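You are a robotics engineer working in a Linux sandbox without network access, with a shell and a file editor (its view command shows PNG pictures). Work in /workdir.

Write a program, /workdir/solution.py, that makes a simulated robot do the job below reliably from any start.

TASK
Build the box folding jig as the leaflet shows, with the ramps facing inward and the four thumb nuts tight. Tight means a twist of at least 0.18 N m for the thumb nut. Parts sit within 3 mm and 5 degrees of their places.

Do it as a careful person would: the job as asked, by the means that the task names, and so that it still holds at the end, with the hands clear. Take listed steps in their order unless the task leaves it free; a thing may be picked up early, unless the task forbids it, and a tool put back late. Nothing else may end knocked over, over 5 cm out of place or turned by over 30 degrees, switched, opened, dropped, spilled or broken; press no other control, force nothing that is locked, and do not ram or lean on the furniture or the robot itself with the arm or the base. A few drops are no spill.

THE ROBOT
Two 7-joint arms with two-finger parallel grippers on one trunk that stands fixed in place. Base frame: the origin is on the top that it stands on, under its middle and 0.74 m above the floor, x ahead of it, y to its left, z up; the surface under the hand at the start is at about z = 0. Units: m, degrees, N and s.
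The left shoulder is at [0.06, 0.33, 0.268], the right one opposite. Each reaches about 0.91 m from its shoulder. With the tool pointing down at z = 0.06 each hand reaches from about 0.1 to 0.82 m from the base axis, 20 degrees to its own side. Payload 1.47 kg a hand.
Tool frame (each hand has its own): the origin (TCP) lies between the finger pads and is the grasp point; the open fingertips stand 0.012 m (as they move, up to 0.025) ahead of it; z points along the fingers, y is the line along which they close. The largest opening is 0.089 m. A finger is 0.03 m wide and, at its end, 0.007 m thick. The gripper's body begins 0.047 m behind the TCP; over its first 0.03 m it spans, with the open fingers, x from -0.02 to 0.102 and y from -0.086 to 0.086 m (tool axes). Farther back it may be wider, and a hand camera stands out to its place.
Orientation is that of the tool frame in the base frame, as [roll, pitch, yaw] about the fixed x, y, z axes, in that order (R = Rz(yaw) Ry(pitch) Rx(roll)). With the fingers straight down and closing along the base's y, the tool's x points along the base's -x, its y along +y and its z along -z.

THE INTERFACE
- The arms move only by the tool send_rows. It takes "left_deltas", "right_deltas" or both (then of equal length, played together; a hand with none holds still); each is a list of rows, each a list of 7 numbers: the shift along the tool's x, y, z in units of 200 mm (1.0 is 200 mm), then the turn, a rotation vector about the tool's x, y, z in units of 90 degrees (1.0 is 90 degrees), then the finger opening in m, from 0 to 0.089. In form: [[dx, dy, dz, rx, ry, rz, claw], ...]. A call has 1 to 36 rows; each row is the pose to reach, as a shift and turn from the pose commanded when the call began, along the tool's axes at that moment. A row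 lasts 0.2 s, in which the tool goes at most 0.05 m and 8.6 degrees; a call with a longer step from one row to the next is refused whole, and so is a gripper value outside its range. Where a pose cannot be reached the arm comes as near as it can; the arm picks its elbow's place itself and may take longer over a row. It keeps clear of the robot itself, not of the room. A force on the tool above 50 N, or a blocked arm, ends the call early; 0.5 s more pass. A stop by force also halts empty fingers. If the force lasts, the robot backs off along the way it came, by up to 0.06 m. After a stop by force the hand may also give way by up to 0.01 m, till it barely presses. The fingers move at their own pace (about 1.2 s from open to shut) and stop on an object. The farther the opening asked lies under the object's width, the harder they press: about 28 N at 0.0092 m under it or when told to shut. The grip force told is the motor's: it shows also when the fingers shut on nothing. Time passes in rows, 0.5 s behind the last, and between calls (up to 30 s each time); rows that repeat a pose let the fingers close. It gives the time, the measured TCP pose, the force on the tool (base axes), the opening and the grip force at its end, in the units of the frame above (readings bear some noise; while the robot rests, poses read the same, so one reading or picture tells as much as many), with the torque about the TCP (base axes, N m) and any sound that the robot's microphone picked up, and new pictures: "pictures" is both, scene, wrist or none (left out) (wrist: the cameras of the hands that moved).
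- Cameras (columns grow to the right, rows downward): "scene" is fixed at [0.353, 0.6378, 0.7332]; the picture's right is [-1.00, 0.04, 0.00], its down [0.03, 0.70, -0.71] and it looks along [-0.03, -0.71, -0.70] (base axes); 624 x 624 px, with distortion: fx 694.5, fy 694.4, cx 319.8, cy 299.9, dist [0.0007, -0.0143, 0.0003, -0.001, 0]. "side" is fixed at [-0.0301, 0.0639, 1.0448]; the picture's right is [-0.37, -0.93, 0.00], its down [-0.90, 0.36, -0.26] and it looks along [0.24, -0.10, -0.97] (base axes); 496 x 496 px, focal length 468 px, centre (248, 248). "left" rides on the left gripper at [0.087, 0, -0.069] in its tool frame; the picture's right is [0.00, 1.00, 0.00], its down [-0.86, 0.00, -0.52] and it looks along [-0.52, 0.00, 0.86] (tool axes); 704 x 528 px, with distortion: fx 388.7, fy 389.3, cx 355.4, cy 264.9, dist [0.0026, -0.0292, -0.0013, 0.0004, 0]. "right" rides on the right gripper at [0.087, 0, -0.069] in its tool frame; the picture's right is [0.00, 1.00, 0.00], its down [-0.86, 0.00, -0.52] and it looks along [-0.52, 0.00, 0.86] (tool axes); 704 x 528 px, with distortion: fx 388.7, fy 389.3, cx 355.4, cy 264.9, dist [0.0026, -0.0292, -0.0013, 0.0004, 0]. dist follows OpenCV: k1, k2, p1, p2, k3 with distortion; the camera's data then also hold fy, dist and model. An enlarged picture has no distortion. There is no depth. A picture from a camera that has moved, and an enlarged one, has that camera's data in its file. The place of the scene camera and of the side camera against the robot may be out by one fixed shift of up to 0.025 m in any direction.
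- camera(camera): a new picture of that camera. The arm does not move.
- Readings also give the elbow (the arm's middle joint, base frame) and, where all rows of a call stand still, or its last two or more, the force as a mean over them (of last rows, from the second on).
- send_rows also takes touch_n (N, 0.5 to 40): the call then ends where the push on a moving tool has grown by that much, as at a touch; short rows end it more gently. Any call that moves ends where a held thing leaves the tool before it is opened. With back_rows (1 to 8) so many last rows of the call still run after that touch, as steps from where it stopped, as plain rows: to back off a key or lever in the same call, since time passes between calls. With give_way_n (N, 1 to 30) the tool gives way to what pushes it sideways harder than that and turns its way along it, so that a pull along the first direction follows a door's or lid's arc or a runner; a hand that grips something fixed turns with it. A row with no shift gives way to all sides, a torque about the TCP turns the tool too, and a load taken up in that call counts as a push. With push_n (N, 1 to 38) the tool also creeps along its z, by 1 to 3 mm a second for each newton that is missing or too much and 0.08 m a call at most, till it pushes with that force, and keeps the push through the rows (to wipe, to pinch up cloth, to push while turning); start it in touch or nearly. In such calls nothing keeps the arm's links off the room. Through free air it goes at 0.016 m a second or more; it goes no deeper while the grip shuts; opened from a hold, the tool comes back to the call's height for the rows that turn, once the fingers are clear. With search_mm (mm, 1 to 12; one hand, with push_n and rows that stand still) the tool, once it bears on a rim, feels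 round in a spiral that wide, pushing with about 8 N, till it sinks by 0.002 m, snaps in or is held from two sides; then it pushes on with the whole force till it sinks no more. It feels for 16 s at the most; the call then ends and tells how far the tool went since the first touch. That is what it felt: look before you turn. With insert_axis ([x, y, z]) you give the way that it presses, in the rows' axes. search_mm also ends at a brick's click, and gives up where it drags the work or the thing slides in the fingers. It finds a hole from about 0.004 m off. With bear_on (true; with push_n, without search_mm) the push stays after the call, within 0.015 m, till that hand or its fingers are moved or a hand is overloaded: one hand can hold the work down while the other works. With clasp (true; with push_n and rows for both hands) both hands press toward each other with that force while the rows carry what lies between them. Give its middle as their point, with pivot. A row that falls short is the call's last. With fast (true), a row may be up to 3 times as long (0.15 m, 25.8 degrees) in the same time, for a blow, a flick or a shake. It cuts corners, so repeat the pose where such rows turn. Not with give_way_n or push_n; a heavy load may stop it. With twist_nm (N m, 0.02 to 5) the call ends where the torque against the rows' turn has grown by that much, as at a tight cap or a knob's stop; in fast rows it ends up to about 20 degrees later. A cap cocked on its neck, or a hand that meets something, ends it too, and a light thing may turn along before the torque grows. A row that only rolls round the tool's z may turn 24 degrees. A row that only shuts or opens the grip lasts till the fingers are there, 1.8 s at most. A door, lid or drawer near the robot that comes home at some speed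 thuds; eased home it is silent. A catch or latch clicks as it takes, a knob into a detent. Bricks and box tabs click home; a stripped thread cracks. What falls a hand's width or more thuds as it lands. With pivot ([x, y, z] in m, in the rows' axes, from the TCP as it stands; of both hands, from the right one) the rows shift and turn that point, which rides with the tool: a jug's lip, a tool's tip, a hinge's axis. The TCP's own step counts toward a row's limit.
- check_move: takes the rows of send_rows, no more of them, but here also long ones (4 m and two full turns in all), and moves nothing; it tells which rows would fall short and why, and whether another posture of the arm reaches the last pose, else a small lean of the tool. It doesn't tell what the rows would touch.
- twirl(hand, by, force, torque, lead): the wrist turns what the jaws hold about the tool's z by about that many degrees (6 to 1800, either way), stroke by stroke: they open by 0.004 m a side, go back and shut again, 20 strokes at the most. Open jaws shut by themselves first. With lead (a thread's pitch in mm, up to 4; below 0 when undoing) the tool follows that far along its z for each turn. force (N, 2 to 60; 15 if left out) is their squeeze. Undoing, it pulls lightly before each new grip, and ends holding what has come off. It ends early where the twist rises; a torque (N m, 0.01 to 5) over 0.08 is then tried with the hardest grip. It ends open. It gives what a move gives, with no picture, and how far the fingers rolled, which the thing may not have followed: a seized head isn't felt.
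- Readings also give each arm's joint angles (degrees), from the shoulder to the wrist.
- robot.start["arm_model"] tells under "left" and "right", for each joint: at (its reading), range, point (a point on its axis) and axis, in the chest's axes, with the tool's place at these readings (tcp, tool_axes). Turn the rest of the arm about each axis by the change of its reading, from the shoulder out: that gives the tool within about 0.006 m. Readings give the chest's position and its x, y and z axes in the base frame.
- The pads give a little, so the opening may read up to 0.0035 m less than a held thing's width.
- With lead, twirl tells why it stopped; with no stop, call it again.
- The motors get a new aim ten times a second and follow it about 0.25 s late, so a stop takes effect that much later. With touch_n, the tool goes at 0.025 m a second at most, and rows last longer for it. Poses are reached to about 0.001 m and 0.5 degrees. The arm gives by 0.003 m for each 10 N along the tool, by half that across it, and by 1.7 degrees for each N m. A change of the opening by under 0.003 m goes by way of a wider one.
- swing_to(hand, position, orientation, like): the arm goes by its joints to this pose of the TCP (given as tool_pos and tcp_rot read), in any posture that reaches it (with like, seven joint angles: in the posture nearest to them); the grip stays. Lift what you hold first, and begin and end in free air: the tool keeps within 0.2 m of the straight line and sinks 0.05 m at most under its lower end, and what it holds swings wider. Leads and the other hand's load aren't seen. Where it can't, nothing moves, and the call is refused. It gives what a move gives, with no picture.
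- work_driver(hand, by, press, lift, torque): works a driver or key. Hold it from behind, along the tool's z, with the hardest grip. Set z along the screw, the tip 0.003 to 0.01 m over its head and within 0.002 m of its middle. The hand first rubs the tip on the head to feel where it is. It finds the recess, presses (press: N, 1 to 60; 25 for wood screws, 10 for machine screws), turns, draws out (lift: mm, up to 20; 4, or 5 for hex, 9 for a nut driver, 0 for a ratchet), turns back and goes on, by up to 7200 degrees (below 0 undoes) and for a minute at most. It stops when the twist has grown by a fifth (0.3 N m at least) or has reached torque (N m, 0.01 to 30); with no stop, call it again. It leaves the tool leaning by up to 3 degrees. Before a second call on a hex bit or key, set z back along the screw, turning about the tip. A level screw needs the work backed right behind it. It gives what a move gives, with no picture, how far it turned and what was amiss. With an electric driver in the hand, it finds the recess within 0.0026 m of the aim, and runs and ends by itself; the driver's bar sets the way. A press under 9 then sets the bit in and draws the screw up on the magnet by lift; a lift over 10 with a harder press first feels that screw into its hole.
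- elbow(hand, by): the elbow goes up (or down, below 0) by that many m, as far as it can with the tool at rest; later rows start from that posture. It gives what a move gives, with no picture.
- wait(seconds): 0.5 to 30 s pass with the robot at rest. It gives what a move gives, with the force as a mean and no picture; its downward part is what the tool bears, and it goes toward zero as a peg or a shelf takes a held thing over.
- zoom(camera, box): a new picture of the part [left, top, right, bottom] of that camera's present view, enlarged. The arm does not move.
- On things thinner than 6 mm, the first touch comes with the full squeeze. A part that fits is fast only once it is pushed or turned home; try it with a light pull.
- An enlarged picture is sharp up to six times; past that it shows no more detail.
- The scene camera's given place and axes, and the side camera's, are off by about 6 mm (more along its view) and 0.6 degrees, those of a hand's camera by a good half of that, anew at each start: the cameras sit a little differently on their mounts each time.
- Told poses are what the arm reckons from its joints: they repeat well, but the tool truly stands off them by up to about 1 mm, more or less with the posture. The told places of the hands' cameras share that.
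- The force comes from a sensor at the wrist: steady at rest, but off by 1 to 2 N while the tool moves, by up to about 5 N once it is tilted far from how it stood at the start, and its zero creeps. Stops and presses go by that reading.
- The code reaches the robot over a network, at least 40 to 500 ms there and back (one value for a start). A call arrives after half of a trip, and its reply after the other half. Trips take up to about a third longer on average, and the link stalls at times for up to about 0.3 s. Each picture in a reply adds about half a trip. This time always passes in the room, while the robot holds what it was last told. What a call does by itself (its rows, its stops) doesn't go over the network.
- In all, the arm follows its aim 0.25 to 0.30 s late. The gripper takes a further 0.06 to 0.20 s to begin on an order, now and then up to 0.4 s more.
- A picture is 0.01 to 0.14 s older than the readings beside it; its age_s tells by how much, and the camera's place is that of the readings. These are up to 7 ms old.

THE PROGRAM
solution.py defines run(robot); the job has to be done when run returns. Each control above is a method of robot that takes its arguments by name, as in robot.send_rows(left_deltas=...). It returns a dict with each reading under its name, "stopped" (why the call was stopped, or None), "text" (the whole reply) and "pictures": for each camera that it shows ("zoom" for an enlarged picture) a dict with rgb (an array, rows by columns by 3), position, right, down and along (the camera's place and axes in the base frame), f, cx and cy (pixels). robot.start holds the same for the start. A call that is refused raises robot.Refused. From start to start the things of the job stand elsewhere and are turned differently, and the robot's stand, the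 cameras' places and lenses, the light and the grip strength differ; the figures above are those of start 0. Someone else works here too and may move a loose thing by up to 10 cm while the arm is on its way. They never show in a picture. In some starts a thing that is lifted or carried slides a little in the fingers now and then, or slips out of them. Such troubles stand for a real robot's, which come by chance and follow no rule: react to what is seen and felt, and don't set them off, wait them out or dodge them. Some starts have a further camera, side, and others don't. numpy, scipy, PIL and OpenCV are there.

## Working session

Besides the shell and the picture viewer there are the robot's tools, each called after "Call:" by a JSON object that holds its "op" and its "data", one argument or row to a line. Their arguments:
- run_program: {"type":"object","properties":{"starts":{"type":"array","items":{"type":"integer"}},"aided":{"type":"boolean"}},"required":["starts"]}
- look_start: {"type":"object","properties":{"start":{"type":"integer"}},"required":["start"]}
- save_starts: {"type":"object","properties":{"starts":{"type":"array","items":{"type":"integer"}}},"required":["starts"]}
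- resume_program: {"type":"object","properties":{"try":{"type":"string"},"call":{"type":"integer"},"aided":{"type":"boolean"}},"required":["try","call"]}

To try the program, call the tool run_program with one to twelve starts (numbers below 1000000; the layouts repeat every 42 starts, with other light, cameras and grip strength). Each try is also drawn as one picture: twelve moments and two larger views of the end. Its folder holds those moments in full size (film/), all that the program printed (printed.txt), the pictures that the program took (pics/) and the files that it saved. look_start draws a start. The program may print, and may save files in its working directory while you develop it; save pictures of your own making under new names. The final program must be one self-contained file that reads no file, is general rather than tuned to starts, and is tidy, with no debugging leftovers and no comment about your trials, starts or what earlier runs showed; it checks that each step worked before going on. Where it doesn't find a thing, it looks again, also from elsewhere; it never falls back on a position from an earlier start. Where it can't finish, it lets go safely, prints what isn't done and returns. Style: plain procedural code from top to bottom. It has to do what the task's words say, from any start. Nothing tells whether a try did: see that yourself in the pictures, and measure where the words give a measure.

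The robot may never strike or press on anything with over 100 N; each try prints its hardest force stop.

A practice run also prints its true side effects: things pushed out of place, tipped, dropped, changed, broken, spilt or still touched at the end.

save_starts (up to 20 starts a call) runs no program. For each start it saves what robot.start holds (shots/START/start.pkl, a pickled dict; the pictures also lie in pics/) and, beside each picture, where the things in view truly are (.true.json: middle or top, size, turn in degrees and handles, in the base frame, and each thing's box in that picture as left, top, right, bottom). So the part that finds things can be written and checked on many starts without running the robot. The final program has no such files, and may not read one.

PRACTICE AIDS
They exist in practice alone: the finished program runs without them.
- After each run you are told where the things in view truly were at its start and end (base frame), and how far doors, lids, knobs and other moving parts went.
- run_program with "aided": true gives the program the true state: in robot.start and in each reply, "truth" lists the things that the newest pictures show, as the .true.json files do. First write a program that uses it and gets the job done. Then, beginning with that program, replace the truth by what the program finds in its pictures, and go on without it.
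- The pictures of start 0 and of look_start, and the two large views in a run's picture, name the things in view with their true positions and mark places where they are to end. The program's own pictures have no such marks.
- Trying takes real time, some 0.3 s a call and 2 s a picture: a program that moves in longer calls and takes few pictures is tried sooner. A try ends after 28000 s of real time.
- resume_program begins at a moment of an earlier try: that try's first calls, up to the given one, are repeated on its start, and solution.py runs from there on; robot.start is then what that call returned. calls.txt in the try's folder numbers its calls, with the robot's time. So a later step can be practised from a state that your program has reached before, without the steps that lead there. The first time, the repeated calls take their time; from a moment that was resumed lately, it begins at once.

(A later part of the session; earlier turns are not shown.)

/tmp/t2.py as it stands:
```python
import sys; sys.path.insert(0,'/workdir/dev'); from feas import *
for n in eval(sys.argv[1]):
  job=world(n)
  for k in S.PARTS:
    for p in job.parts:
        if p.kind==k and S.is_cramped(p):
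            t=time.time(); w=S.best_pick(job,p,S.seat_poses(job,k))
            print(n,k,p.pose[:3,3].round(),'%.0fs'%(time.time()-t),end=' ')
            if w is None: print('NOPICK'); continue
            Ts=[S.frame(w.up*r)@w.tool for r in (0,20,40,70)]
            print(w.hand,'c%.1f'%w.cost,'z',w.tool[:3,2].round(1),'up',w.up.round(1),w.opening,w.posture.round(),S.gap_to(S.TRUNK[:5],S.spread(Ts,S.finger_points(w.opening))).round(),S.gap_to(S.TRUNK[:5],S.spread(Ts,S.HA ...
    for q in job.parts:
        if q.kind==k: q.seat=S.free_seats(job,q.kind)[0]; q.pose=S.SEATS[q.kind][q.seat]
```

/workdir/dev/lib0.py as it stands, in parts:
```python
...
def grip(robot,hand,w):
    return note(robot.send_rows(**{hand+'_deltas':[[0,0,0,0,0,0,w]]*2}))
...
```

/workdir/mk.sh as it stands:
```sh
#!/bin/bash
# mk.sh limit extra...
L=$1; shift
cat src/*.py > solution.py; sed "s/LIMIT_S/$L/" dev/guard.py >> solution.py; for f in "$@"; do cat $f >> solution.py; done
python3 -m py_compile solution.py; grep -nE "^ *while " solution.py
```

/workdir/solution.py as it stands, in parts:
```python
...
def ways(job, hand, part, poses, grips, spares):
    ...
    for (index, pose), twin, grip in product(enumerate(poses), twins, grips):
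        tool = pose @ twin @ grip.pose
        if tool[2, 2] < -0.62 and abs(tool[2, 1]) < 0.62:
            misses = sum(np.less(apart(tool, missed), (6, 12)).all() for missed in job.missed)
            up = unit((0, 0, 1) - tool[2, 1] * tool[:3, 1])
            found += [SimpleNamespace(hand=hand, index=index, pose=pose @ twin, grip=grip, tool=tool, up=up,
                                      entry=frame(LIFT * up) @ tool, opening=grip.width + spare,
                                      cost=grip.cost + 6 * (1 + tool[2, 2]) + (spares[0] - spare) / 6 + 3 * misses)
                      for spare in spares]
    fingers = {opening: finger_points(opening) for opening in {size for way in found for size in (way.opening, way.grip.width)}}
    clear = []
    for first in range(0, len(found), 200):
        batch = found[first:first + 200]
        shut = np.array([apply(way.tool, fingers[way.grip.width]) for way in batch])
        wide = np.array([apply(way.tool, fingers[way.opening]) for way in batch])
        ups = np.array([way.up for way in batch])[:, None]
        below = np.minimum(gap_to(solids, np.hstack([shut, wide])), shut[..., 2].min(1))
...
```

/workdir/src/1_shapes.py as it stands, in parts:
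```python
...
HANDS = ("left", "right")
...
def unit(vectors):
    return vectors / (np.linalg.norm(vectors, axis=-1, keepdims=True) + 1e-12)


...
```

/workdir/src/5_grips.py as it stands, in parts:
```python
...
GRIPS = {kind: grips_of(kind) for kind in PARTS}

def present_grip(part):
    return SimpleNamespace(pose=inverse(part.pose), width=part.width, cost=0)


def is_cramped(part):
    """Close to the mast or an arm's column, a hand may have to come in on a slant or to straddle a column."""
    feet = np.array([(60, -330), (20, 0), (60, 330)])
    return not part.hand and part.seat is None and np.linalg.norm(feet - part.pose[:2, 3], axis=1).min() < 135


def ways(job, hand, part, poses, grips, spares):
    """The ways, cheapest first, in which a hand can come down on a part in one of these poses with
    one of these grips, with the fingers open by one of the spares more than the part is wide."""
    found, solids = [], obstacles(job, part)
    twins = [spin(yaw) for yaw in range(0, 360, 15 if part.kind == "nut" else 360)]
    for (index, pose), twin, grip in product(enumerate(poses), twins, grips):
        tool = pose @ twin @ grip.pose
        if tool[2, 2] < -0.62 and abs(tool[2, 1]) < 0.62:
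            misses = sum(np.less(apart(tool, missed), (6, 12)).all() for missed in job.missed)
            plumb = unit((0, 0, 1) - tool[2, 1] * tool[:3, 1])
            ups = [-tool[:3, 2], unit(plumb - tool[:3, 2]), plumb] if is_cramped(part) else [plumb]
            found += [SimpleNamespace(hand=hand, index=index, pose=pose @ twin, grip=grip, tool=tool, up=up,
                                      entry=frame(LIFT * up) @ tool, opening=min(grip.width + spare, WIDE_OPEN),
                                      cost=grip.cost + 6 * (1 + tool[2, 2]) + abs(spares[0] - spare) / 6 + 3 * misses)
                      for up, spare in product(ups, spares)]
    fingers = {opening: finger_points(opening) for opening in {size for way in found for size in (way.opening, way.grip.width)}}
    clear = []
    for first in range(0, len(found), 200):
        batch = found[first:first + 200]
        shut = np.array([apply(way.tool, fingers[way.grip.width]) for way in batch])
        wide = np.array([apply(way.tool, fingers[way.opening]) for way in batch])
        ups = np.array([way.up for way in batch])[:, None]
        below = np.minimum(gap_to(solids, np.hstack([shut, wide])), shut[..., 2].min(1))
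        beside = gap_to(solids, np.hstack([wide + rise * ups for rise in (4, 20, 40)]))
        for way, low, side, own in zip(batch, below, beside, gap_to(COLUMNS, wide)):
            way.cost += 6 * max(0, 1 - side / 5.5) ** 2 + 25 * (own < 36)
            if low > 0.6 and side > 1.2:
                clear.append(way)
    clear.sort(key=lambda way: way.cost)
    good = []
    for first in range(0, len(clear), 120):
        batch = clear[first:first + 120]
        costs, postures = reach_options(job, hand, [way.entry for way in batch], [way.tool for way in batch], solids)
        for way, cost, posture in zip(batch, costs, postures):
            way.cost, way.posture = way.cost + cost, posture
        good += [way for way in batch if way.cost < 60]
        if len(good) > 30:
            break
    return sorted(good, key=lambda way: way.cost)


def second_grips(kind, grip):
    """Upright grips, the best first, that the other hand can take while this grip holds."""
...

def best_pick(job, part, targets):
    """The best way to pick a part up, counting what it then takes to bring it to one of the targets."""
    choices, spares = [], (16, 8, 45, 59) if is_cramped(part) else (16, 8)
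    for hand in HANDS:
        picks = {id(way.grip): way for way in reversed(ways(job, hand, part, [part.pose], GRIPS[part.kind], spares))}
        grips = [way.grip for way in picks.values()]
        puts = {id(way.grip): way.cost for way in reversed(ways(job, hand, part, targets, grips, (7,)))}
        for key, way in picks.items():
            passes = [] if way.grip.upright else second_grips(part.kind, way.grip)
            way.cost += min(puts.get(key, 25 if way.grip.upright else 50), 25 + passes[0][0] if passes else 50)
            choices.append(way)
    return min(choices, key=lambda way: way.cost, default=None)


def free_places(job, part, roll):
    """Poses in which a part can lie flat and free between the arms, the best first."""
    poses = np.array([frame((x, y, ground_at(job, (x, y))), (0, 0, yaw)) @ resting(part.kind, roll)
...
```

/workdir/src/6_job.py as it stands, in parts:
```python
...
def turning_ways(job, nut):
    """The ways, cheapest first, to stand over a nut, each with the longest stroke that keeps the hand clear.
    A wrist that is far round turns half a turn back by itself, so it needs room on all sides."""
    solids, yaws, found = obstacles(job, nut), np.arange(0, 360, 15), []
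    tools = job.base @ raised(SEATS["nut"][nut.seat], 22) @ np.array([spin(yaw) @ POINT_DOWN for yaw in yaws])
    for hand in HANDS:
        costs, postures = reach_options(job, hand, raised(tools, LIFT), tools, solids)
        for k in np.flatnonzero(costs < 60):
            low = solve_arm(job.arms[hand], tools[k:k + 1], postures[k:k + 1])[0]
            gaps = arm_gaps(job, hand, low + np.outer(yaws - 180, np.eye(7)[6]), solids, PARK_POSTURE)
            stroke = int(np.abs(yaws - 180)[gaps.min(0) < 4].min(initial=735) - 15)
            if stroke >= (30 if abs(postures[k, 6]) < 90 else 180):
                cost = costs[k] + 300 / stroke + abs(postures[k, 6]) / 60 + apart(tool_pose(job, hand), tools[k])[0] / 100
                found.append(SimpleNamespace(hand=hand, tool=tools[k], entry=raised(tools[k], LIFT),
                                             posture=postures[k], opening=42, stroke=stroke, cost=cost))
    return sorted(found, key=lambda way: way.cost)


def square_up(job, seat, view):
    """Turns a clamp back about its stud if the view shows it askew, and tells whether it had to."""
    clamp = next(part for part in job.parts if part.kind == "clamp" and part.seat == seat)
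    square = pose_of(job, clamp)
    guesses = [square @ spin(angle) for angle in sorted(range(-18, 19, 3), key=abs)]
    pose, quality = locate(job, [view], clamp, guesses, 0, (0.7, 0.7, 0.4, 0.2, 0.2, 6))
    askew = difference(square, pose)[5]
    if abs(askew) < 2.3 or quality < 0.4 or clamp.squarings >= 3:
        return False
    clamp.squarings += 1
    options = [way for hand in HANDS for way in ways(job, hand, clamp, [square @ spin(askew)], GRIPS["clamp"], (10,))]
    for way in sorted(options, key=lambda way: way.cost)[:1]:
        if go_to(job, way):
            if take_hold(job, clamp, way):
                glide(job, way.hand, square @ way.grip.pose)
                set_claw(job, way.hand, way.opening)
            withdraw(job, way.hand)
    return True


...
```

```bash
cd /workdir && cat > /tmp/e.py <<'E'
import sys; sys.path.insert(0,'/workdir/dev'); from ed import *
fn('is_cramped','')
sub('''def ways(job, hand, part, poses, grips, spares):
    """The ways, cheapest first, in which a hand can come down on a part in one of these poses with
    one of these grips, with the fingers open by one of the spares more than the part is wide."""''',
'''def ways(job, hand, part, poses, grips, spares, slant=0.0):
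    """The ways, cheapest first, in which a hand can come down on a part in one of these poses with
    one of these grips, with the fingers open by one of the spares more than the part is wide.
    With a slant of 0 it comes from above, with a slant of 1 along its fingers."""''')
sub('''            plumb = unit((0, 0, 1) - tool[2, 1] * tool[:3, 1])
            ups = [-tool[:3, 2], unit(plumb - tool[:3, 2]), plumb] if is_cramped(part) else [plumb]
''','''            up = unit((1 - slant) * ((0, 0, 1) - tool[2, 1] * tool[:3, 1]) - slant * tool[:3, 2])
''')
sub("                      for up, spare in product(ups, spares)]","                      for spare in spares]")
fn('best_pick','''
def best_pick(job, part, targets):
    """The best way to pick a part up, counting what it then takes to bring it to one of the targets.
    In a cramped spot the hand comes in on a slant, and its fingers may have to straddle an arm's column."""
    picks, best = [], None
    for slant, spares in ((0, (16, 8)), (1, (16, 8, 45, 59)), (0.5, (16, 8))):
        if all(way.cost > 14 for way in picks):
            picks += [way for hand in HANDS for way in ways(job, hand, part, [part.pose], GRIPS[part.kind], spares, slant)]
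    for way in by_cost({(way.hand, id(way.grip)): way for way in reversed(by_cost(picks))}.values()):
        if best is None or way.cost + way.grip.cost < best.cost:
            puts = ways(job, way.hand, part, targets, [way.grip], (7,))
            passes = [] if way.grip.upright else second_grips(part.kind, way.grip)
            way.cost += min(puts[0].cost if puts else 25 if way.grip.upright else 50, 25 + passes[0][0] if passes else 50)
            best = way if best is None or way.cost < best.cost else best
    return best
''')
sub('''def present_grip(part):''','''def by_cost(options):
    return sorted(options, key=lambda option: option.cost)


def present_grip(part):''')
sub("    clear.sort(key=lambda way: way.cost)\n    good = []\n","    clear, good = by_cost(clear), []\n")
sub("sorted(good, key=lambda way: way.cost)","by_cost(good)")
sub("sorted(found, key=lambda way: way.cost)","by_cost(found)")
sub("sorted(options, key=lambda way: way.cost)[:1]","by_cost(options)[:1]")
E
python3 /tmp/e.py; sed -i 's/S.is_cramped(p)/np.linalg.norm(np.array([(60,-330),(20,0),(60,330)])-p.pose[:2,3],axis=1).min()<135/' /tmp/t2.py; python3 /tmp/t2.py "range(42)"
```

```text
0 short fence [135. -31.   0.] 1s left c8.3 z [-0.  0. -1.] up [ 0. -0.  1.] 46 [ 80.  -4.  -0. 143.  -0.  41. -13.] [12. 12. 12. 20.] [ 4.  6. 12. 40.]
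0 clamp [ 159. -270.    0.] 1s right c33.9 z [-0.4  0.2 -0.9] up [0. 0. 1.] 40 [ -1. -36.  -3. 170.  12.  73.  21.] [40. 40. 40. 40.] [40. 40. 40. 40.]
0 nut [  97. -211.    0.] 5s right c9.6 z [-0.2 -0.4 -0.9] up [-0.  0.  1.] 45.5 [ 69. -31.  -1. 167.   2.  74.   4.] [40. 40. 40. 40.] [40. 40. 40. 40.]
2 short fence [143. -23.   0.] 1s right c6.0 z [ 0.  0. -1.] up [-0. -0.  1.] 46 [ 73. -22.  -1. 160.  -1.  42. -39.] [27. 27. 27. 27.] [16. 16. 16. 40.]
4 clamp [ 141. -427.    0.] 1s right c33.3 z [-0.2  0.4 -0.9] up [0. 0. 1.] 40 [-57. -23.  -1. 162.   3.  71.   4.] [40. 40. 40. 40.] [40. 40. 40. 40.]
10 clamp [ 116. -216.    0.] 1s right c32.7 z [-0.1 -0.5 -0.9] up [-0.  0.  1.] 40 [ 68. -23.   0. 161.  -2.  71.  -3.] [40. 40. 40. 40.] [36. 38. 40. 40.]
13 short fence [ 97. -27.   0.] 1s right c24.9 z [-0.3 -0.7 -0.7] up [0.1 0.4 0.9] 46 [  40.   33.   42.  107.   -9.   92. -159.] [10.  4.  3.  4.] [ 8. 15. 22. 32.]
14 nut [ 155. -267.    0.] 7s left c10.0 z [-0.5 -0.1 -0.9] up [-0.  0.  1.] 45.5 [33. 48. 49. 93. -5. 54. 89.] [40. 40. 40. 40.] [40. 40. 40. 40.]
14 nut [ 166. -347.    0.] 7s right c10.0 z [-0.5  0.1 -0.9] up [0. 0. 1.] 45.5 [ -8. -36.   0. 170.  -1.  76.  -1.] [40. 40. 40. 40.] [40. 40. 40. 40.]
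16 clamp [119.  24.   0.] 1s left c30.4 z [-0. -0. -1.] up [0. 0. 1.] 40 [ 72. -15.   2. 157.   1.  38.  62.] [40. 40. 40. 40.] [31. 33. 33. 40.]
19 short fence [115.  78.   0.] 1s right c3.6 z [ 0. -0. -1.] up [-0.  0.  1.] 46 [ 81.  -0.   2. 139.   0.  41.  52.] [39. 39. 39. 39.] [ 9.  9. 28. 40.]
19 nut [ 162. -288.    0.] 10s left c11.3 z [-0.5  0.  -0.9] up [0. 0. 1.] 45.5 [ 41.  57.  47.  73. -10.  70.  79.] [38. 38. 38. 38.] [40. 40. 40. 40.]
21 nut [143.  35.   0.] 5s right c1.9 z [ 0. -0. -1.] up [-0.  0.  1.] 45.5 [ 76.  -5.   1. 147.   0.  38.  33.] [34. 30. 30. 30.] [18. 18. 18. 31.]
23 clamp [ 180. -376.    0.] 1s right c34.3 z [-0.2  0.5 -0.9] up [-0. -0.  1.] 40 [  -0.  -40.  -50.  165.  -15.   72. -140.] [40. 40. 40. 40.] [40. 40. 40. 40.]
23 nut [ 173. -318.    0.] 14s right c9.9 z [-0.5  0.  -0.9] up [0. 0. 1.] 45.5 [  3. -34.  -0. 169.   2.  75.   3.] [40. 40. 40. 40.] [40. 40. 40. 40.]
28 short fence [128. 235.   0.] 2s left c12.7 z [ 0.   0.5 -0.9] up [ 0. -0.  1.] 46 [ 71. -39.   4. 170.  -8.  78. -17.] [37. 37. 37. 37.] [40. 40. 40. 40.]
28 nut [115.  34.   0.] 6s left c5.8 z [-0.2  0.1 -1. ] up [0. 0. 1.] 45.5 [ 73. -12.  -1. 152.  14.  51.  37.] [11. 11. 11. 10.] [15. 15. 15. 32.]
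29 nut [111.  17.   0.] 6s left c5.8 z [-0.3  0.1 -1. ] up [0. 0. 1.] 45.5 [ 74. -11.  -1. 151.  17.  49.  47.] [19. 18. 15. 11.] [20. 20. 20. 32.]
30 nut [ 176. -331.    0.] 14s right c12.2 z [-0.4  0.3 -0.9] up [0. 0. 1.] 45.5 [-15. -36.  -2. 171.   7.  75.  13.] [40. 40. 40. 40.] [40. 40. 40. 40.]
31 long fence [108.  74.   0.] 1s right c3.5 z [ 0. -0. -1.] up [-0.  0.  1.] 46 [ 83.  -1.   0. 140.   0.  41.  10.] [38. 38. 39. 40.] [ 9.  9. 28. 40.]
31 clamp [  91. -448.    0.] 1s right c33.0 z [ 0.3  0.4 -0.9] up [ 0. -0.  1.] 40 [-100.  -30.   -2.  167.   10.   71.   17.] [40. 40. 40. 40.] [40. 40. 40. 40.]
35 short fence [103. -78.   0.] 2s left c3.8 z [-0. -0. -1.] up [0. 0. 1.] 46 [ 83.  -0.   1. 139.   0.  41.  14.] [40. 40. 40. 40.] [ 9.  9. 28. 40.]
38 nut [126.  13.   0.] 5s left c3.0 z [ 0. -0. -1.] up [-0.  0.  1.] 45.5 [ 76. -15.   2. 157.   1.  38.  85.] [33. 31. 31. 31.] [10. 10. 17. 31.]
39 nut [ 153. -328.    0.] 33s left c23.8 z [-0.5 -0.1 -0.9] up [0.5 0.1 0.9] 88.5 [ 46.  64.  46.  59. -11.  73.  83.] [39. 40. 40. 40.] [40. 40. 40. 40.]
40 clamp [ 99. -77.   0.] 1s left c3.9 z [-0. -0. -1.] up [0. 0. 1.] 64.5 [ 35.   2.  51. 140.  -2.  39.  11.] [35. 35. 35. 35.] [11. 11. 15. 29.]
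41 nut [129. -66.   0.] 4s left c2.0 z [-0. -0. -1.] up [0. 0. 1.] 45.5 [ 78.  -0.   2. 141.   0.  39.  73.] [40. 40. 40. 40.] [17. 17. 17. 33.]
```

```bash
cd /workdir; ./mk.sh 3600
```

```text
(no output)
```

Call:
{"op": "run_program", "data": {
  "starts": [39,13,14,0,19,23,28,30,10,16,17,29],
  "aided": true
}}

```text
start 39: the program ran to its end; ended at 1430 s after 376 calls; force stops 0; side effects: none; picture: runs/022_start39/film.png
truly, at the start (base frame, m): jig base middle [0.348, -0.17, 0.036], turned -90.0 degrees; long fence middle [0.501, 0.207, 0.015], turned -2.0 degrees; short fence middle [0.521, 0.099, 0.029], turned -146.0 degrees; long fence middle [0.39, 0.155, 0.034], turned 92.0 degrees; short fence middle [0.224, 0.122, 0.03], turned -167.0 degrees; corner clamp middle [0.262, -0.356, 0.014], turned -53.0 degrees; corner clamp middle [0.611, -0.472, 0.006], turned 116.0 degrees; corner clamp middle [0.402, -0.386, 0.014], turned -101.0 degrees; corner clamp middle [0.36, -0.565, 0.006], turned -6.0 degrees; thumb nut middle [0.397, -0.456, 0.015], turned -150.0 degrees; thumb nut middle [0.153, -0.328, 0.007], turned -99.0 degrees; thumb nut middle [0.195, -0.184, 0.007], turned -10.0 degrees; thumb nut middle [0.233, -0.5, 0.015], turned 69.0 degrees; clamp board middle [0.368, -0.425, 0.004], turned -90.0 degrees; jig leaflet middle [0.619, -0.194, 0.133], turned -88.0 degrees; fence board middle [0.368, 0.085, 0.004], turned -90.0 degrees
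truly, at the end (base frame, m): jig base middle [0.348, -0.17, 0.036], turned -90.0 degrees; long fence middle [0.425, -0.17, 0.054], turned -90.0 degrees; short fence middle [0.348, -0.268, 0.05], turned -180.0 degrees; long fence middle [0.27, -0.17, 0.054], turned 90.0 degrees; short fence middle [0.349, -0.071, 0.05], turned -1.0 degrees; corner clamp middle [0.284, -0.259, 0.05], turned 168.0 degrees; corner clamp middle [0.282, -0.082, 0.05], turned 90.0 degrees; corner clamp middle [0.414, -0.255, 0.05], turned -90.0 degrees; corner clamp middle [0.414, -0.084, 0.05], turned 0.0 degrees; thumb nut middle [0.428, -0.271, 0.063], turned -150.0 degrees; thumb nut middle [0.266, -0.27, 0.063], turned -87.0 degrees; thumb nut middle [0.267, -0.068, 0.063], turned 1.0 degrees; thumb nut middle [0.429, -0.069, 0.063], turned 126.0 degrees; clamp board middle [0.368, -0.425, 0.004], turned -90.0 degrees
Not finished: the last look showed a part out of place. Not in place: 1 x clamp. Tight thumb nuts: 4 of 4.

start 13: the program ran to its end; ended at 1832 s after 478 calls; force stops 0; side effects: none; picture: runs/022_start13/film.png
truly, at the start (base frame, m): jig base middle [0.298, -0.22, 0.036], turned -90.0 degrees; long fence middle [0.47, 0.118, 0.033], turned -31.0 degrees; short fence middle [0.208, 0.139, 0.029], turned 111.0 degrees; long fence middle [0.328, -0.003, 0.034], turned 2.0 degrees; short fence middle [0.097, -0.027, 0.022], turned 68.0 degrees; corner clamp middle [0.473, -0.555, 0.011], turned 3.0 degrees; corner clamp middle [0.352, -0.431, 0.014], turned -90.0 degrees; corner clamp middle [0.209, -0.542, 0.014], turned 135.0 degrees; corner clamp middle [0.532, -0.457, 0.006], turned 177.0 degrees; thumb nut middle [0.284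, -0.485, 0.015], turned -84.0 degrees; thumb nut middle [0.297, -0.544, 0.015], turned 89.0 degrees; thumb nut middle [0.435, -0.477, 0.015], turned -72.0 degrees; thumb nut middle [0.315, -0.631, 0.007], turned 113.0 degrees; jig leaflet middle [0.58, -0.195, 0.133], turned -90.0 degrees; fence board middle [0.318, 0.035, 0.004], turned -90.0 degrees; red t-shirt middle [0.04, -0.943, 0.011], its own corners (two of the hem, then the upper outer ends) [[0.068, -1.053, 0.013], [-0.007, -1.052, 0.007], [-0.026, -0.973, 0.009], [0.104, -0.972, 0.011]], the middle of its top edge [0.045, -1.055, 0.009], 29% lying open
truly, at the end (base frame, m): jig base middle [0.298, -0.22, 0.036], turned -90.0 degrees; long fence middle [0.22, -0.221, 0.054], turned 90.0 degrees; short fence middle [0.298, -0.122, 0.05], turned 0.0 degrees; long fence middle [0.375, -0.22, 0.054], turned -90.0 degrees; short fence middle [0.298, -0.319, 0.05], turned 180.0 degrees; corner clamp middle [0.232, -0.134, 0.05], turned 90.0 degrees; corner clamp middle [0.364, -0.134, 0.05], turned 0.0 degrees; corner clamp middle [0.232, -0.306, 0.05], turned 180.0 degrees; corner clamp middle [0.365, -0.307, 0.05], turned -90.0 degrees; thumb nut middle [0.217, -0.119, 0.063], turned 63.0 degrees; thumb nut middle [0.379, -0.321, 0.063], turned 105.0 degrees; thumb nut middle [0.379, -0.119, 0.063], turned -58.0 degrees; thumb nut middle [0.217, -0.321, 0.063], turned -128.0 degrees; clamp board middle [0.318, -0.475, 0.004], turned -90.0 degrees
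The jig is built and its four thumb nuts are tight.

start 14: the program ran to its end; ended at 1491 s after 383 calls; force stops 0; side effects: none; picture: runs/022_start14/film.png
truly, at the start (base frame, m): jig base middle [0.315, -0.064, 0.036], turned 171.0 degrees; long fence middle [0.538, 0.211, 0.031], turned 153.0 degrees; short fence middle [0.389, 0.181, 0.03], turned -88.0 degrees; long fence middle [0.271, 0.318, 0.015], turned 176.0 degrees; short fence middle [0.238, 0.164, 0.03], turned -122.0 degrees; corner clamp middle [0.408, -0.486, 0.006], turned 61.0 degrees; corner clamp middle [0.402, -0.281, 0.014], turned -90.0 degrees; corner clamp middle [0.579, -0.345, 0.006], turned 69.0 degrees; corner clamp middle [0.251, -0.244, 0.014], turned -137.0 degrees; thumb nut middle [0.331, -0.225, 0.009], turned 144.0 degrees; thumb nut middle [0.155, -0.267, 0.007], turned -76.0 degrees; thumb nut middle [0.166, -0.347, 0.007], turned 69.0 degrees; thumb nut middle [0.325, -0.463, 0.007], turned 88.0 degrees; jig leaflet middle [0.608, -0.07, 0.133], turned -90.0 degrees; fence board middle [0.355, 0.18, 0.004], turned -88.0 degrees; clamp board middle [0.368, -0.325, 0.004], turned -90.0 degrees
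truly, at the end (base frame, m): jig base middle [0.315, -0.064, 0.036], turned 171.0 degrees; long fence middle [0.328, 0.013, 0.054], turned -9.0 degrees; short fence middle [0.218, -0.048, 0.05], turned 81.0 degrees; long fence middle [0.303, -0.141, 0.054], turned 171.0 degrees; short fence middle [0.412, -0.08, 0.05], turned -99.0 degrees; corner clamp middle [0.241, 0.015, 0.05], turned 81.0 degrees; corner clamp middle [0.411, -0.012, 0.05], turned -9.0 degrees; corner clamp middle [0.22, -0.116, 0.05], turned 171.0 degrees; corner clamp middle [0.389, -0.143, 0.05], turned -99.0 degrees; thumb nut middle [0.228, 0.032, 0.063], turned 149.0 degrees; thumb nut middle [0.427, 0.0, 0.063], turned -59.0 degrees; thumb nut middle [0.202, -0.128, 0.063], turned 116.0 degrees; thumb nut middle [0.402, -0.16, 0.063], turned 168.0 degrees; clamp board middle [0.368, -0.325, 0.004], turned -90.0 degrees
The jig is built and its four thumb nuts are tight.

start 0: the program ran to its end; ended at 1394 s after 389 calls; force stops 0; side effects: none; picture: runs/022_start0/film.png
truly, at the start (base frame, m): jig base middle [0.348, -0.07, 0.036], turned -90.0 degrees; long fence middle [0.511, 0.264, 0.034], turned -137.0 degrees; short fence middle [0.135, -0.031, 0.022], turned 88.0 degrees; long fence middle [0.135, 0.174, 0.026], turned -74.0 degrees; short fence middle [0.358, 0.134, 0.03], turned -173.0 degrees; corner clamp middle [0.501, -0.486, 0.006], turned -32.0 degrees; corner clamp middle [0.357, -0.288, 0.014], turned 130.0 degrees; corner clamp middle [0.164, -0.29, 0.006], turned 60.0 degrees; corner clamp middle [0.288, -0.515, 0.006], turned 42.0 degrees; thumb nut middle [0.43, -0.346, 0.015], turned -4.0 degrees; thumb nut middle [0.667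, -0.326, 0.007], turned -111.0 degrees; thumb nut middle [0.097, -0.211, 0.007], turned 123.0 degrees; thumb nut middle [0.574, -0.355, 0.007], turned 44.0 degrees; jig leaflet middle [0.628, -0.046, 0.133], turned -91.0 degrees; clamp board middle [0.368, -0.325, 0.004], turned -90.0 degrees; fence board middle [0.368, 0.185, 0.004], turned -90.0 degrees
truly, at the end (base frame, m): jig base middle [0.348, -0.07, 0.036], turned -90.0 degrees; long fence middle [0.27, -0.071, 0.054], turned 90.0 degrees; short fence middle [0.349, -0.169, 0.05], turned -180.0 degrees; long fence middle [0.425, -0.07, 0.054], turned -90.0 degrees; short fence middle [0.347, 0.028, 0.05], turned 0.0 degrees; corner clamp middle [0.414, 0.017, 0.05], turned 0.0 degrees; corner clamp middle [0.281, -0.156, 0.05], turned -180.0 degrees; corner clamp middle [0.414, -0.156, 0.05], turned -90.0 degrees; corner clamp middle [0.281, 0.016, 0.05], turned 90.0 degrees; thumb nut middle [0.429, -0.171, 0.063], turned -4.0 degrees; thumb nut middle [0.428, 0.031, 0.063], turned -52.0 degrees; thumb nut middle [0.267, -0.171, 0.063], turned 75.0 degrees; thumb nut middle [0.266, 0.031, 0.063], turned 132.0 degrees; clamp board middle [0.368, -0.325, 0.004], turned -90.0 degrees
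The jig is built and its four thumb nuts are tight.

start 19: the program ran to its end; ended at 1539 s after 412 calls; force stops 0; side effects: none; picture: runs/022_start19/film.png
truly, at the start (base frame, m): jig base middle [0.327, -0.133, 0.036], turned -1.0 degrees; long fence middle [0.535, 0.104, 0.031], turned -7.0 degrees; short fence middle [0.379, 0.108, 0.03], turned -92.0 degrees; long fence middle [0.311, 0.11, 0.034], turned -92.0 degrees; short fence middle [0.115, 0.078, 0.022], turned 30.0 degrees; corner clamp middle [0.555, -0.504, 0.006], turned -101.0 degrees; corner clamp middle [0.33, -0.557, 0.006], turned 27.0 degrees; corner clamp middle [0.288, -0.301, 0.006], turned -162.0 degrees; corner clamp middle [0.156, -0.511, 0.006], turned -116.0 degrees; thumb nut middle [0.458, -0.344, 0.015], turned 9.0 degrees; thumb nut middle [0.531, -0.571, 0.007], turned -97.0 degrees; thumb nut middle [0.162, -0.288, 0.007], turned 60.0 degrees; thumb nut middle [0.436, -0.282, 0.007], turned -92.0 degrees; jig leaflet middle [0.608, -0.17, 0.133], turned -90.0 degrees; red t-shirt middle [0.09, -0.893, 0.011], its own corners (two of the hem, then the upper outer ends) [[0.118, -1.003, 0.013], [0.042, -1.002, 0.007], [0.024, -0.923, 0.009], [0.153, -0.922, 0.011]], the middle of its top edge [0.095, -1.005, 0.009], 29% lying open; yellow t-shirt middle [0.3, -0.893, 0.011], its own corners (two of the hem, then the upper outer ends) [[0.328, -1.003, 0.013], [0.252, -1.002, 0.007], [0.234, -0.923, 0.009], [0.363, -0.922, 0.011]], the middle of its top edge [0.305, -1.005, 0.009], 28% lying open
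truly, at the end (base frame, m): jig base middle [0.327, -0.133, 0.036], turned -1.0 degrees; long fence middle [0.328, -0.054, 0.054], turned -1.0 degrees; short fence middle [0.228, -0.132, 0.05], turned 89.0 degrees; long fence middle [0.326, -0.21, 0.054], turned 179.0 degrees; short fence middle [0.425, -0.135, 0.05], turned -91.0 degrees; corner clamp middle [0.412, -0.2, 0.05], turned -91.0 degrees; corner clamp middle [0.242, -0.065, 0.05], turned 89.0 degrees; corner clamp middle [0.24, -0.198, 0.05], turned 179.0 degrees; corner clamp middle [0.415, -0.068, 0.05], turned -1.0 degrees; thumb nut middle [0.227, -0.05, 0.063], turned -5.0 degrees; thumb nut middle [0.426, -0.215, 0.063], turned -99.0 degrees; thumb nut middle [0.224, -0.212, 0.063], turned 57.0 degrees; thumb nut middle [0.429, -0.053, 0.063], turned -50.0 degrees; clamp board middle [0.368, -0.425, 0.004], turned -90.0 degrees
The jig is built and its four thumb nuts are tight.

start 23: the program ran to its end; ended at 1824 s after 425 calls; force stops 0; side effects: none; picture: runs/022_start23/film.png
truly, at the start (base frame, m): jig base middle [0.274, -0.141, 0.036], turned -3.0 degrees; long fence middle [0.533, 0.195, 0.026], turned -50.0 degrees; short fence middle [0.402, 0.085, 0.03], turned -90.0 degrees; long fence middle [0.138, 0.075, 0.026], turned -124.0 degrees; short fence middle [0.312, 0.128, 0.03], turned -32.0 degrees; corner clamp middle [0.529, -0.466, 0.011], turned -128.0 degrees; corner clamp middle [0.402, -0.381, 0.014], turned -90.0 degrees; corner clamp middle [0.172, -0.396, 0.006], turned 23.0 degrees; corner clamp middle [0.275, -0.471, 0.014], turned 131.0 degrees; thumb nut middle [0.452, -0.477, 0.015], turned 74.0 degrees; thumb nut middle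 [0.551, -0.544, 0.007], turned -149.0 degrees; thumb nut middle [0.173, -0.318, 0.007], turned -16.0 degrees; thumb nut middle [0.451, -0.567, 0.007], turned 19.0 degrees; clamp board middle [0.368, -0.425, 0.004], turned -90.0 degrees; jig leaflet middle [0.617, -0.166, 0.133], turned -91.0 degrees; fence board middle [0.368, 0.085, 0.004], turned -90.0 degrees
truly, at the end (base frame, m): jig base middle [0.27, -0.14, 0.036], turned -3.0 degrees; long fence middle [0.266, -0.218, 0.054], turned 177.0 degrees; short fence middle [0.173, -0.134, 0.05], turned 87.0 degrees; long fence middle [0.275, -0.062, 0.054], turned -3.0 degrees; short fence middle [0.368, -0.145, 0.05], turned -94.0 degrees; corner clamp middle [0.188, -0.068, 0.05], turned 86.0 degrees; corner clamp middle [0.36, -0.078, 0.05], turned -3.0 degrees; corner clamp middle [0.18, -0.2, 0.05], turned 177.0 degrees; corner clamp middle [0.353, -0.211, 0.05], turned -94.0 degrees; thumb nut middle [0.174, -0.053, 0.063], turned 113.0 degrees; thumb nut middle [0.164, -0.215, 0.063], turned -147.0 degrees; thumb nut middle [0.366, -0.227, 0.063], turned -22.0 degrees; thumb nut middle [0.376, -0.065, 0.063], turned 71.0 degrees; clamp board middle [0.368, -0.425, 0.004], turned -90.0 degrees
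The jig is built and its four thumb nuts are tight.

start 28: the program ran to its end; ended at 225 s after 87 calls; force stops 0; side effects: none; picture: runs/022_start28/film.png
truly, at the start (base frame, m): jig base middle [0.348, 0.13, 0.036], turned -90.0 degrees; long fence middle [0.47, 0.385, 0.034], turned -90.0 degrees; short fence middle [0.235, 0.469, 0.03], turned -117.0 degrees; long fence middle [0.245, 0.346, 0.034], turned 14.0 degrees; short fence middle [0.128, 0.235, 0.022], turned 87.0 degrees; corner clamp middle [0.173, -0.183, 0.006], turned 65.0 degrees; corner clamp middle [0.307, -0.279, 0.006], turned 128.0 degrees; corner clamp middle [0.488, -0.279, 0.006], turned 125.0 degrees; corner clamp middle [0.146, -0.09, 0.006], turned -80.0 degrees; thumb nut middle [0.34, -0.175, 0.015], turned 62.0 degrees; thumb nut middle [0.465, -0.197, 0.015], turned 70.0 degrees; thumb nut middle [0.558, -0.251, 0.007], turned 92.0 degrees; thumb nut middle [0.115, 0.034, 0.007], turned -71.0 degrees; jig leaflet middle [0.616, 0.153, 0.133], turned -90.0 degrees; fence board middle [0.368, 0.385, 0.004], turned -90.0 degrees; clamp board middle [0.368, -0.125, 0.004], turned -90.0 degrees
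truly, at the end (base frame, m): jig base middle [0.348, 0.13, 0.036], turned -90.0 degrees; long fence middle [0.271, 0.129, 0.054], turned 90.0 degrees; short fence middle [0.235, 0.467, 0.03], turned -117.0 degrees; long fence middle [0.426, 0.13, 0.054], turned -90.0 degrees; short fence middle [0.352, 0.509, 0.019], turned -161.0 degrees; corner clamp middle [0.173, -0.183, 0.006], turned 65.0 degrees; corner clamp middle [0.307, -0.279, 0.006], turned 128.0 degrees; corner clamp middle [0.488, -0.279, 0.006], turned 125.0 degrees; corner clamp middle [0.146, -0.09, 0.006], turned -80.0 degrees; thumb nut middle [0.34, -0.175, 0.015], turned 62.0 degrees; thumb nut middle [0.465, -0.197, 0.015], turned 70.0 degrees; thumb nut middle [0.558, -0.251, 0.007], turned 92.0 degrees; thumb nut middle [0.115, 0.034, 0.007], turned -71.0 degrees; yellow t-shirt middle [0.3, -0.593, 0.011], its own corners (two of the hem, then the upper outer ends) [[0.328, -0.703, 0.013], [0.252, -0.702, 0.007], [0.234, -0.623, 0.009], [0.363, -0.622, 0.011]], the middle of its top edge [0.305, -0.705, 0.009], 28% lying open; fence board middle [0.368, 0.385, 0.004], turned -90.0 degrees; red t-shirt middle [0.09, -0.593, 0.011], its own corners (two of the hem, then the upper outer ends) [[0.118, -0.703, 0.013], [0.042, -0.702, 0.007], [0.024, -0.623, 0.009], [0.153, -0.622, 0.011]], the middle of its top edge [0.095, -0.705, 0.009], 29% lying open
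Not finished: a short fence could not be set down. Not in place: 2 x short fence, 4 x clamp, 4 x nut. Tight thumb nuts: 0 of 4.

start 30: the program ran to its end; ended at 1334 s after 367 calls; force stops 0; side effects: none; picture: runs/022_start30/film.png
truly, at the start (base frame, m): jig base middle [0.348, -0.22, 0.036], turned -90.0 degrees; long fence middle [0.47, 0.035, 0.034], turned -90.0 degrees; short fence middle [0.384, 0.049, 0.03], turned 54.0 degrees; long fence middle [0.116, -0.1, 0.026], turned 89.0 degrees; short fence middle [0.194, 0.054, 0.027], turned -23.0 degrees; corner clamp middle [0.47, -0.519, 0.014], turned -90.0 degrees; corner clamp middle [0.554, -0.583, 0.006], turned 83.0 degrees; corner clamp middle [0.398, -0.658, 0.006], turned 174.0 degrees; corner clamp middle [0.365, -0.419, 0.014], turned 99.0 degrees; thumb nut middle [0.434, -0.432, 0.015], turned 32.0 degrees; thumb nut middle [0.56, -0.477, 0.007], turned -116.0 degrees; thumb nut middle [0.176, -0.331, 0.007], turned 57.0 degrees; thumb nut middle [0.188, -0.489, 0.007], turned -158.0 degrees; fence board middle [0.368, 0.035, 0.004], turned -90.0 degrees; jig leaflet middle [0.622, -0.203, 0.133], turned -92.0 degrees; red t-shirt middle [0.09, -0.943, 0.011], its own corners (two of the hem, then the upper outer ends) [[0.118, -1.053, 0.013], [0.042, -1.052, 0.007], [0.024, -0.973, 0.009], [0.153, -0.972, 0.011]], the middle of its top edge [0.095, -1.055, 0.009], 29% lying open
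truly, at the end (base frame, m): jig base middle [0.346, -0.22, 0.036], turned -91.0 degrees; long fence middle [0.424, -0.221, 0.054], turned -91.0 degrees; short fence middle [0.345, -0.317, 0.05], turned 179.0 degrees; long fence middle [0.268, -0.219, 0.054], turned 89.0 degrees; short fence middle [0.347, -0.122, 0.05], turned -1.0 degrees; corner clamp middle [0.413, -0.133, 0.05], turned -1.0 degrees; corner clamp middle [0.281, -0.132, 0.05], turned 89.0 degrees; corner clamp middle [0.279, -0.305, 0.05], turned 179.0 degrees; corner clamp middle [0.412, -0.306, 0.05], turned -91.0 degrees; thumb nut middle [0.266, -0.118, 0.063], turned 92.0 degrees; thumb nut middle [0.426, -0.322, 0.063], turned -90.0 degrees; thumb nut middle [0.428, -0.12, 0.063], turned 104.0 degrees; thumb nut middle [0.264, -0.32, 0.063], turned -10.0 degrees; clamp board middle [0.368, -0.475, 0.004], turned -90.0 degrees
The jig is built and its four thumb nuts are tight.

start 10: the program ran to its end; ended at 1496 s after 442 calls; force stops 0; side effects: none; picture: runs/022_start10/film.png
truly, at the start (base frame, m): jig base middle [0.253, 0.136, 0.036], turned 178.0 degrees; long fence middle [0.492, 0.482, 0.033], turned 91.0 degrees; short fence middle [0.402, 0.385, 0.03], turned -90.0 degrees; long fence middle [0.334, 0.385, 0.034], turned -90.0 degrees; short fence middle [0.202, 0.379, 0.022], turned -88.0 degrees; corner clamp middle [0.106, -0.197, 0.006], turned -107.0 degrees; corner clamp middle [0.469, -0.266, 0.006], turned -9.0 degrees; corner clamp middle [0.457, 0.082, 0.006], turned 46.0 degrees; corner clamp middle [0.266, -0.086, 0.014], turned 102.0 degrees; thumb nut middle [0.261, -0.26, 0.007], turned -26.0 degrees; thumb nut middle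 [0.413, -0.025, 0.009], turned -8.0 degrees; thumb nut middle [0.353, -0.309, 0.007], turned -21.0 degrees; thumb nut middle [0.594, -0.161, 0.007], turned 166.0 degrees; clamp board middle [0.368, -0.125, 0.004], turned -90.0 degrees; jig leaflet middle [0.626, 0.11, 0.133], turned -92.0 degrees; fence board middle [0.368, 0.385, 0.004], turned -90.0 degrees
truly, at the end (base frame, m): jig base middle [0.253, 0.136, 0.036], turned 178.0 degrees; long fence middle [0.25, 0.058, 0.054], turned 177.0 degrees; short fence middle [0.351, 0.132, 0.05], turned -92.0 degrees; long fence middle [0.257, 0.214, 0.054], turned -3.0 degrees; short fence middle [0.155, 0.14, 0.05], turned 87.0 degrees; corner clamp middle [0.17, 0.206, 0.05], turned 88.0 degrees; corner clamp middle [0.343, 0.198, 0.05], turned -2.0 degrees; corner clamp middle [0.163, 0.074, 0.05], turned 178.0 degrees; corner clamp middle [0.337, 0.066, 0.05], turned -93.0 degrees; thumb nut middle [0.35, 0.05, 0.063], turned 45.0 degrees; thumb nut middle [0.156, 0.221, 0.063], turned 14.0 degrees; thumb nut middle [0.149, 0.059, 0.063], turned 19.0 degrees; thumb nut middle [0.357, 0.212, 0.063], turned -124.0 degrees; yellow t-shirt middle [0.3, -0.593, 0.011], its own corners (two of the hem, then the upper outer ends) [[0.328, -0.703, 0.013], [0.253, -0.702, 0.007], [0.234, -0.623, 0.009], [0.364, -0.622, 0.011]], the middle of its top edge [0.305, -0.704, 0.009], 28% lying open; fence board middle [0.368, 0.385, 0.004], turned -90.0 degrees; red t-shirt middle [0.09, -0.593, 0.011], its own corners (two of the hem, then the upper outer ends) [[0.118, -0.703, 0.013], [0.043, -0.702, 0.007], [0.024, -0.623, 0.009], [0.154, -0.622, 0.011]], the middle of its top edge [0.095, -0.705, 0.009], 29% lying open
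The jig is built and its four thumb nuts are tight.

start 16: the program ran to its end; ended at 1416 s after 392 calls; force stops 0; side effects: none; picture: runs/022_start16/film.png
truly, at the start (base frame, m): jig base middle [0.348, 0.13, 0.036], turned -90.0 degrees; long fence middle [0.533, 0.442, 0.032], turned -147.0 degrees; short fence middle [0.337, 0.326, 0.03], turned 179.0 degrees; long fence middle [0.137, 0.174, 0.026], turned 115.0 degrees; short fence middle [0.191, 0.49, 0.015], turned 63.0 degrees; corner clamp middle [0.267, -0.276, 0.006], turned 174.0 degrees; corner clamp middle [0.147, -0.158, 0.006], turned 165.0 degrees; corner clamp middle [0.326, -0.162, 0.014], turned -4.0 degrees; corner clamp middle [0.131, 0.006, 0.006], turned 79.0 degrees; thumb nut middle [0.443, -0.249, 0.007], turned -107.0 degrees; thumb nut middle [0.465, -0.163, 0.015], turned 159.0 degrees; thumb nut middle [0.166, -0.082, 0.007], turned 40.0 degrees; thumb nut middle [0.269, -0.093, 0.015], turned 104.0 degrees; clamp board middle [0.368, -0.125, 0.004], turned -90.0 degrees; jig leaflet middle [0.618, 0.099, 0.133], turned -88.0 degrees; fence board middle [0.366, 0.395, 0.004], turned -91.0 degrees
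truly, at the end (base frame, m): jig base middle [0.347, 0.13, 0.036], turned -90.0 degrees; long fence middle [0.426, 0.129, 0.054], turned -90.0 degrees; short fence middle [0.347, 0.032, 0.05], turned 180.0 degrees; long fence middle [0.27, 0.13, 0.054], turned 90.0 degrees; short fence middle [0.348, 0.228, 0.05], turned 0.0 degrees; corner clamp middle [0.281, 0.044, 0.05], turned 180.0 degrees; corner clamp middle [0.413, 0.044, 0.05], turned -90.0 degrees; corner clamp middle [0.414, 0.215, 0.05], turned 0.0 degrees; corner clamp middle [0.282, 0.217, 0.05], turned 90.0 degrees; thumb nut middle [0.266, 0.231, 0.063], turned -4.0 degrees; thumb nut middle [0.428, 0.231, 0.063], turned 170.0 degrees; thumb nut middle [0.266, 0.029, 0.063], turned 38.0 degrees; thumb nut middle [0.428, 0.029, 0.063], turned 102.0 degrees; yellow t-shirt middle [0.3, -0.593, 0.011], its own corners (two of the hem, then the upper outer ends) [[0.328, -0.703, 0.013], [0.253, -0.702, 0.007], [0.234, -0.623, 0.009], [0.364, -0.622, 0.011]], the middle of its top edge [0.305, -0.704, 0.009], 28% lying open; fence board middle [0.366, 0.395, 0.004], turned -91.0 degrees; red t-shirt middle [0.09, -0.593, 0.011], its own corners (two of the hem, then the upper outer ends) [[0.118, -0.703, 0.013], [0.043, -0.702, 0.007], [0.024, -0.623, 0.009], [0.154, -0.622, 0.011]], the middle of its top edge [0.095, -0.705, 0.009], 29% lying open
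The jig is built and its four thumb nuts are tight.

start 17: the program ran to its end; ended at 2815 s after 703 calls; force stops 0; side effects: none; picture: runs/022_start17/film.png
truly, at the start (base frame, m): jig base middle [0.298, -0.22, 0.036], turned -90.0 degrees; long fence middle [0.416, 0.042, 0.034], turned -92.0 degrees; short fence middle [0.348, 0.045, 0.03], turned -92.0 degrees; long fence middle [0.28, 0.047, 0.034], turned -92.0 degrees; short fence middle [0.166, 0.045, 0.029], turned 8.0 degrees; corner clamp middle [0.458, -0.576, 0.014], turned -8.0 degrees; corner clamp middle [0.221, -0.465, 0.014], turned -13.0 degrees; corner clamp middle [0.084, -0.492, 0.006], turned -124.0 degrees; corner clamp middle [0.102, -0.606, 0.006], turned -176.0 degrees; thumb nut middle [0.247, -0.401, 0.015], turned -79.0 degrees; thumb nut middle [0.545, -0.477, 0.007], turned -83.0 degrees; thumb nut middle [0.38, -0.598, 0.007], turned 96.0 degrees; thumb nut middle [0.192, -0.379, 0.012], turned 4.0 degrees; jig leaflet middle [0.573, -0.21, 0.133], turned -92.0 degrees; red t-shirt middle [0.04, -0.943, 0.011], its own corners (two of the hem, then the upper outer ends) [[0.068, -1.053, 0.013], [-0.007, -1.052, 0.007], [-0.026, -0.973, 0.009], [0.104, -0.972, 0.011]], the middle of its top edge [0.045, -1.055, 0.009], 29% lying open; fence board middle [0.314, 0.046, 0.004], turned -92.0 degrees
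truly, at the end (base frame, m): jig base middle [0.298, -0.22, 0.036], turned -90.0 degrees; long fence middle [0.376, -0.219, 0.054], turned -90.0 degrees; short fence middle [0.298, -0.122, 0.05], turned 0.0 degrees; long fence middle [0.221, -0.221, 0.054], turned 90.0 degrees; short fence middle [0.299, -0.317, 0.05], turned -180.0 degrees; corner clamp middle [0.232, -0.134, 0.05], turned 90.0 degrees; corner clamp middle [0.365, -0.133, 0.05], turned 0.0 degrees; corner clamp middle [0.232, -0.306, 0.05], turned 180.0 degrees; corner clamp middle [0.365, -0.306, 0.05], turned -90.0 degrees; thumb nut middle [0.217, -0.119, 0.063], turned -36.0 degrees; thumb nut middle [0.379, -0.321, 0.063], turned -40.0 degrees; thumb nut middle [0.379, -0.119, 0.063], turned 179.0 degrees; thumb nut middle [0.217, -0.321, 0.063], turned 155.0 degrees; clamp board middle [0.318, -0.475, 0.004], turned -90.0 degrees
The jig is built and its four thumb nuts are tight.

start 29: the program ran to its end; ended at 1340 s after 388 calls; force stops 0; side effects: none; picture: runs/022_start29/film.png
truly, at the start (base frame, m): jig base middle [0.348, 0.13, 0.036], turned -90.0 degrees; long fence middle [0.548, 0.481, 0.015], turned -83.0 degrees; short fence middle [0.402, 0.385, 0.03], turned -90.0 degrees; long fence middle [0.334, 0.385, 0.034], turned -90.0 degrees; short fence middle [0.178, 0.423, 0.015], turned -83.0 degrees; corner clamp middle [0.471, -0.161, 0.014], turned -18.0 degrees; corner clamp middle [0.481, -0.273, 0.006], turned -151.0 degrees; corner clamp middle [0.408, -0.057, 0.014], turned 34.0 degrees; corner clamp middle [0.254, -0.264, 0.006], turned 165.0 degrees; thumb nut middle [0.579, -0.132, 0.007], turned 152.0 degrees; thumb nut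 middle [0.128, 0.154, 0.007], turned -153.0 degrees; thumb nut middle [0.175, -0.155, 0.007], turned -104.0 degrees; thumb nut middle [0.111, 0.017, 0.007], turned -14.0 degrees; jig leaflet middle [0.628, 0.128, 0.133], turned -90.0 degrees; clamp board middle [0.368, -0.125, 0.004], turned -90.0 degrees; fence board middle [0.368, 0.385, 0.004], turned -90.0 degrees
truly, at the end (base frame, m): jig base middle [0.347, 0.13, 0.036], turned -90.0 degrees; long fence middle [0.269, 0.131, 0.054], turned 90.0 degrees; short fence middle [0.348, 0.032, 0.05], turned -180.0 degrees; long fence middle [0.425, 0.13, 0.054], turned -90.0 degrees; short fence middle [0.348, 0.229, 0.05], turned 0.0 degrees; corner clamp middle [0.412, 0.216, 0.05], turned 0.0 degrees; corner clamp middle [0.414, 0.044, 0.05], turned -90.0 degrees; corner clamp middle [0.282, 0.216, 0.05], turned 90.0 degrees; corner clamp middle [0.282, 0.044, 0.05], turned -180.0 degrees; thumb nut middle [0.428, 0.029, 0.063], turned 166.0 degrees; thumb nut middle [0.266, 0.029, 0.063], turned -154.0 degrees; thumb nut middle [0.428, 0.231, 0.063], turned -61.0 degrees; thumb nut middle [0.266, 0.231, 0.063], turned -31.0 degrees; yellow t-shirt middle [0.3, -0.593, 0.011], its own corners (two of the hem, then the upper outer ends) [[0.328, -0.703, 0.013], [0.253, -0.702, 0.007], [0.234, -0.623, 0.009], [0.364, -0.622, 0.011]], the middle of its top edge [0.305, -0.704, 0.009], 28% lying open; fence board middle [0.368, 0.385, 0.004], turned -90.0 degrees; red t-shirt middle [0.09, -0.593, 0.011], its own corners (two of the hem, then the upper outer ends) [[0.118, -0.703, 0.013], [0.043, -0.702, 0.007], [0.024, -0.623, 0.009], [0.154, -0.622, 0.011]], the middle of its top edge [0.095, -0.705, 0.009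], 29% lying open
The jig is built and its four thumb nuts are tight.
```

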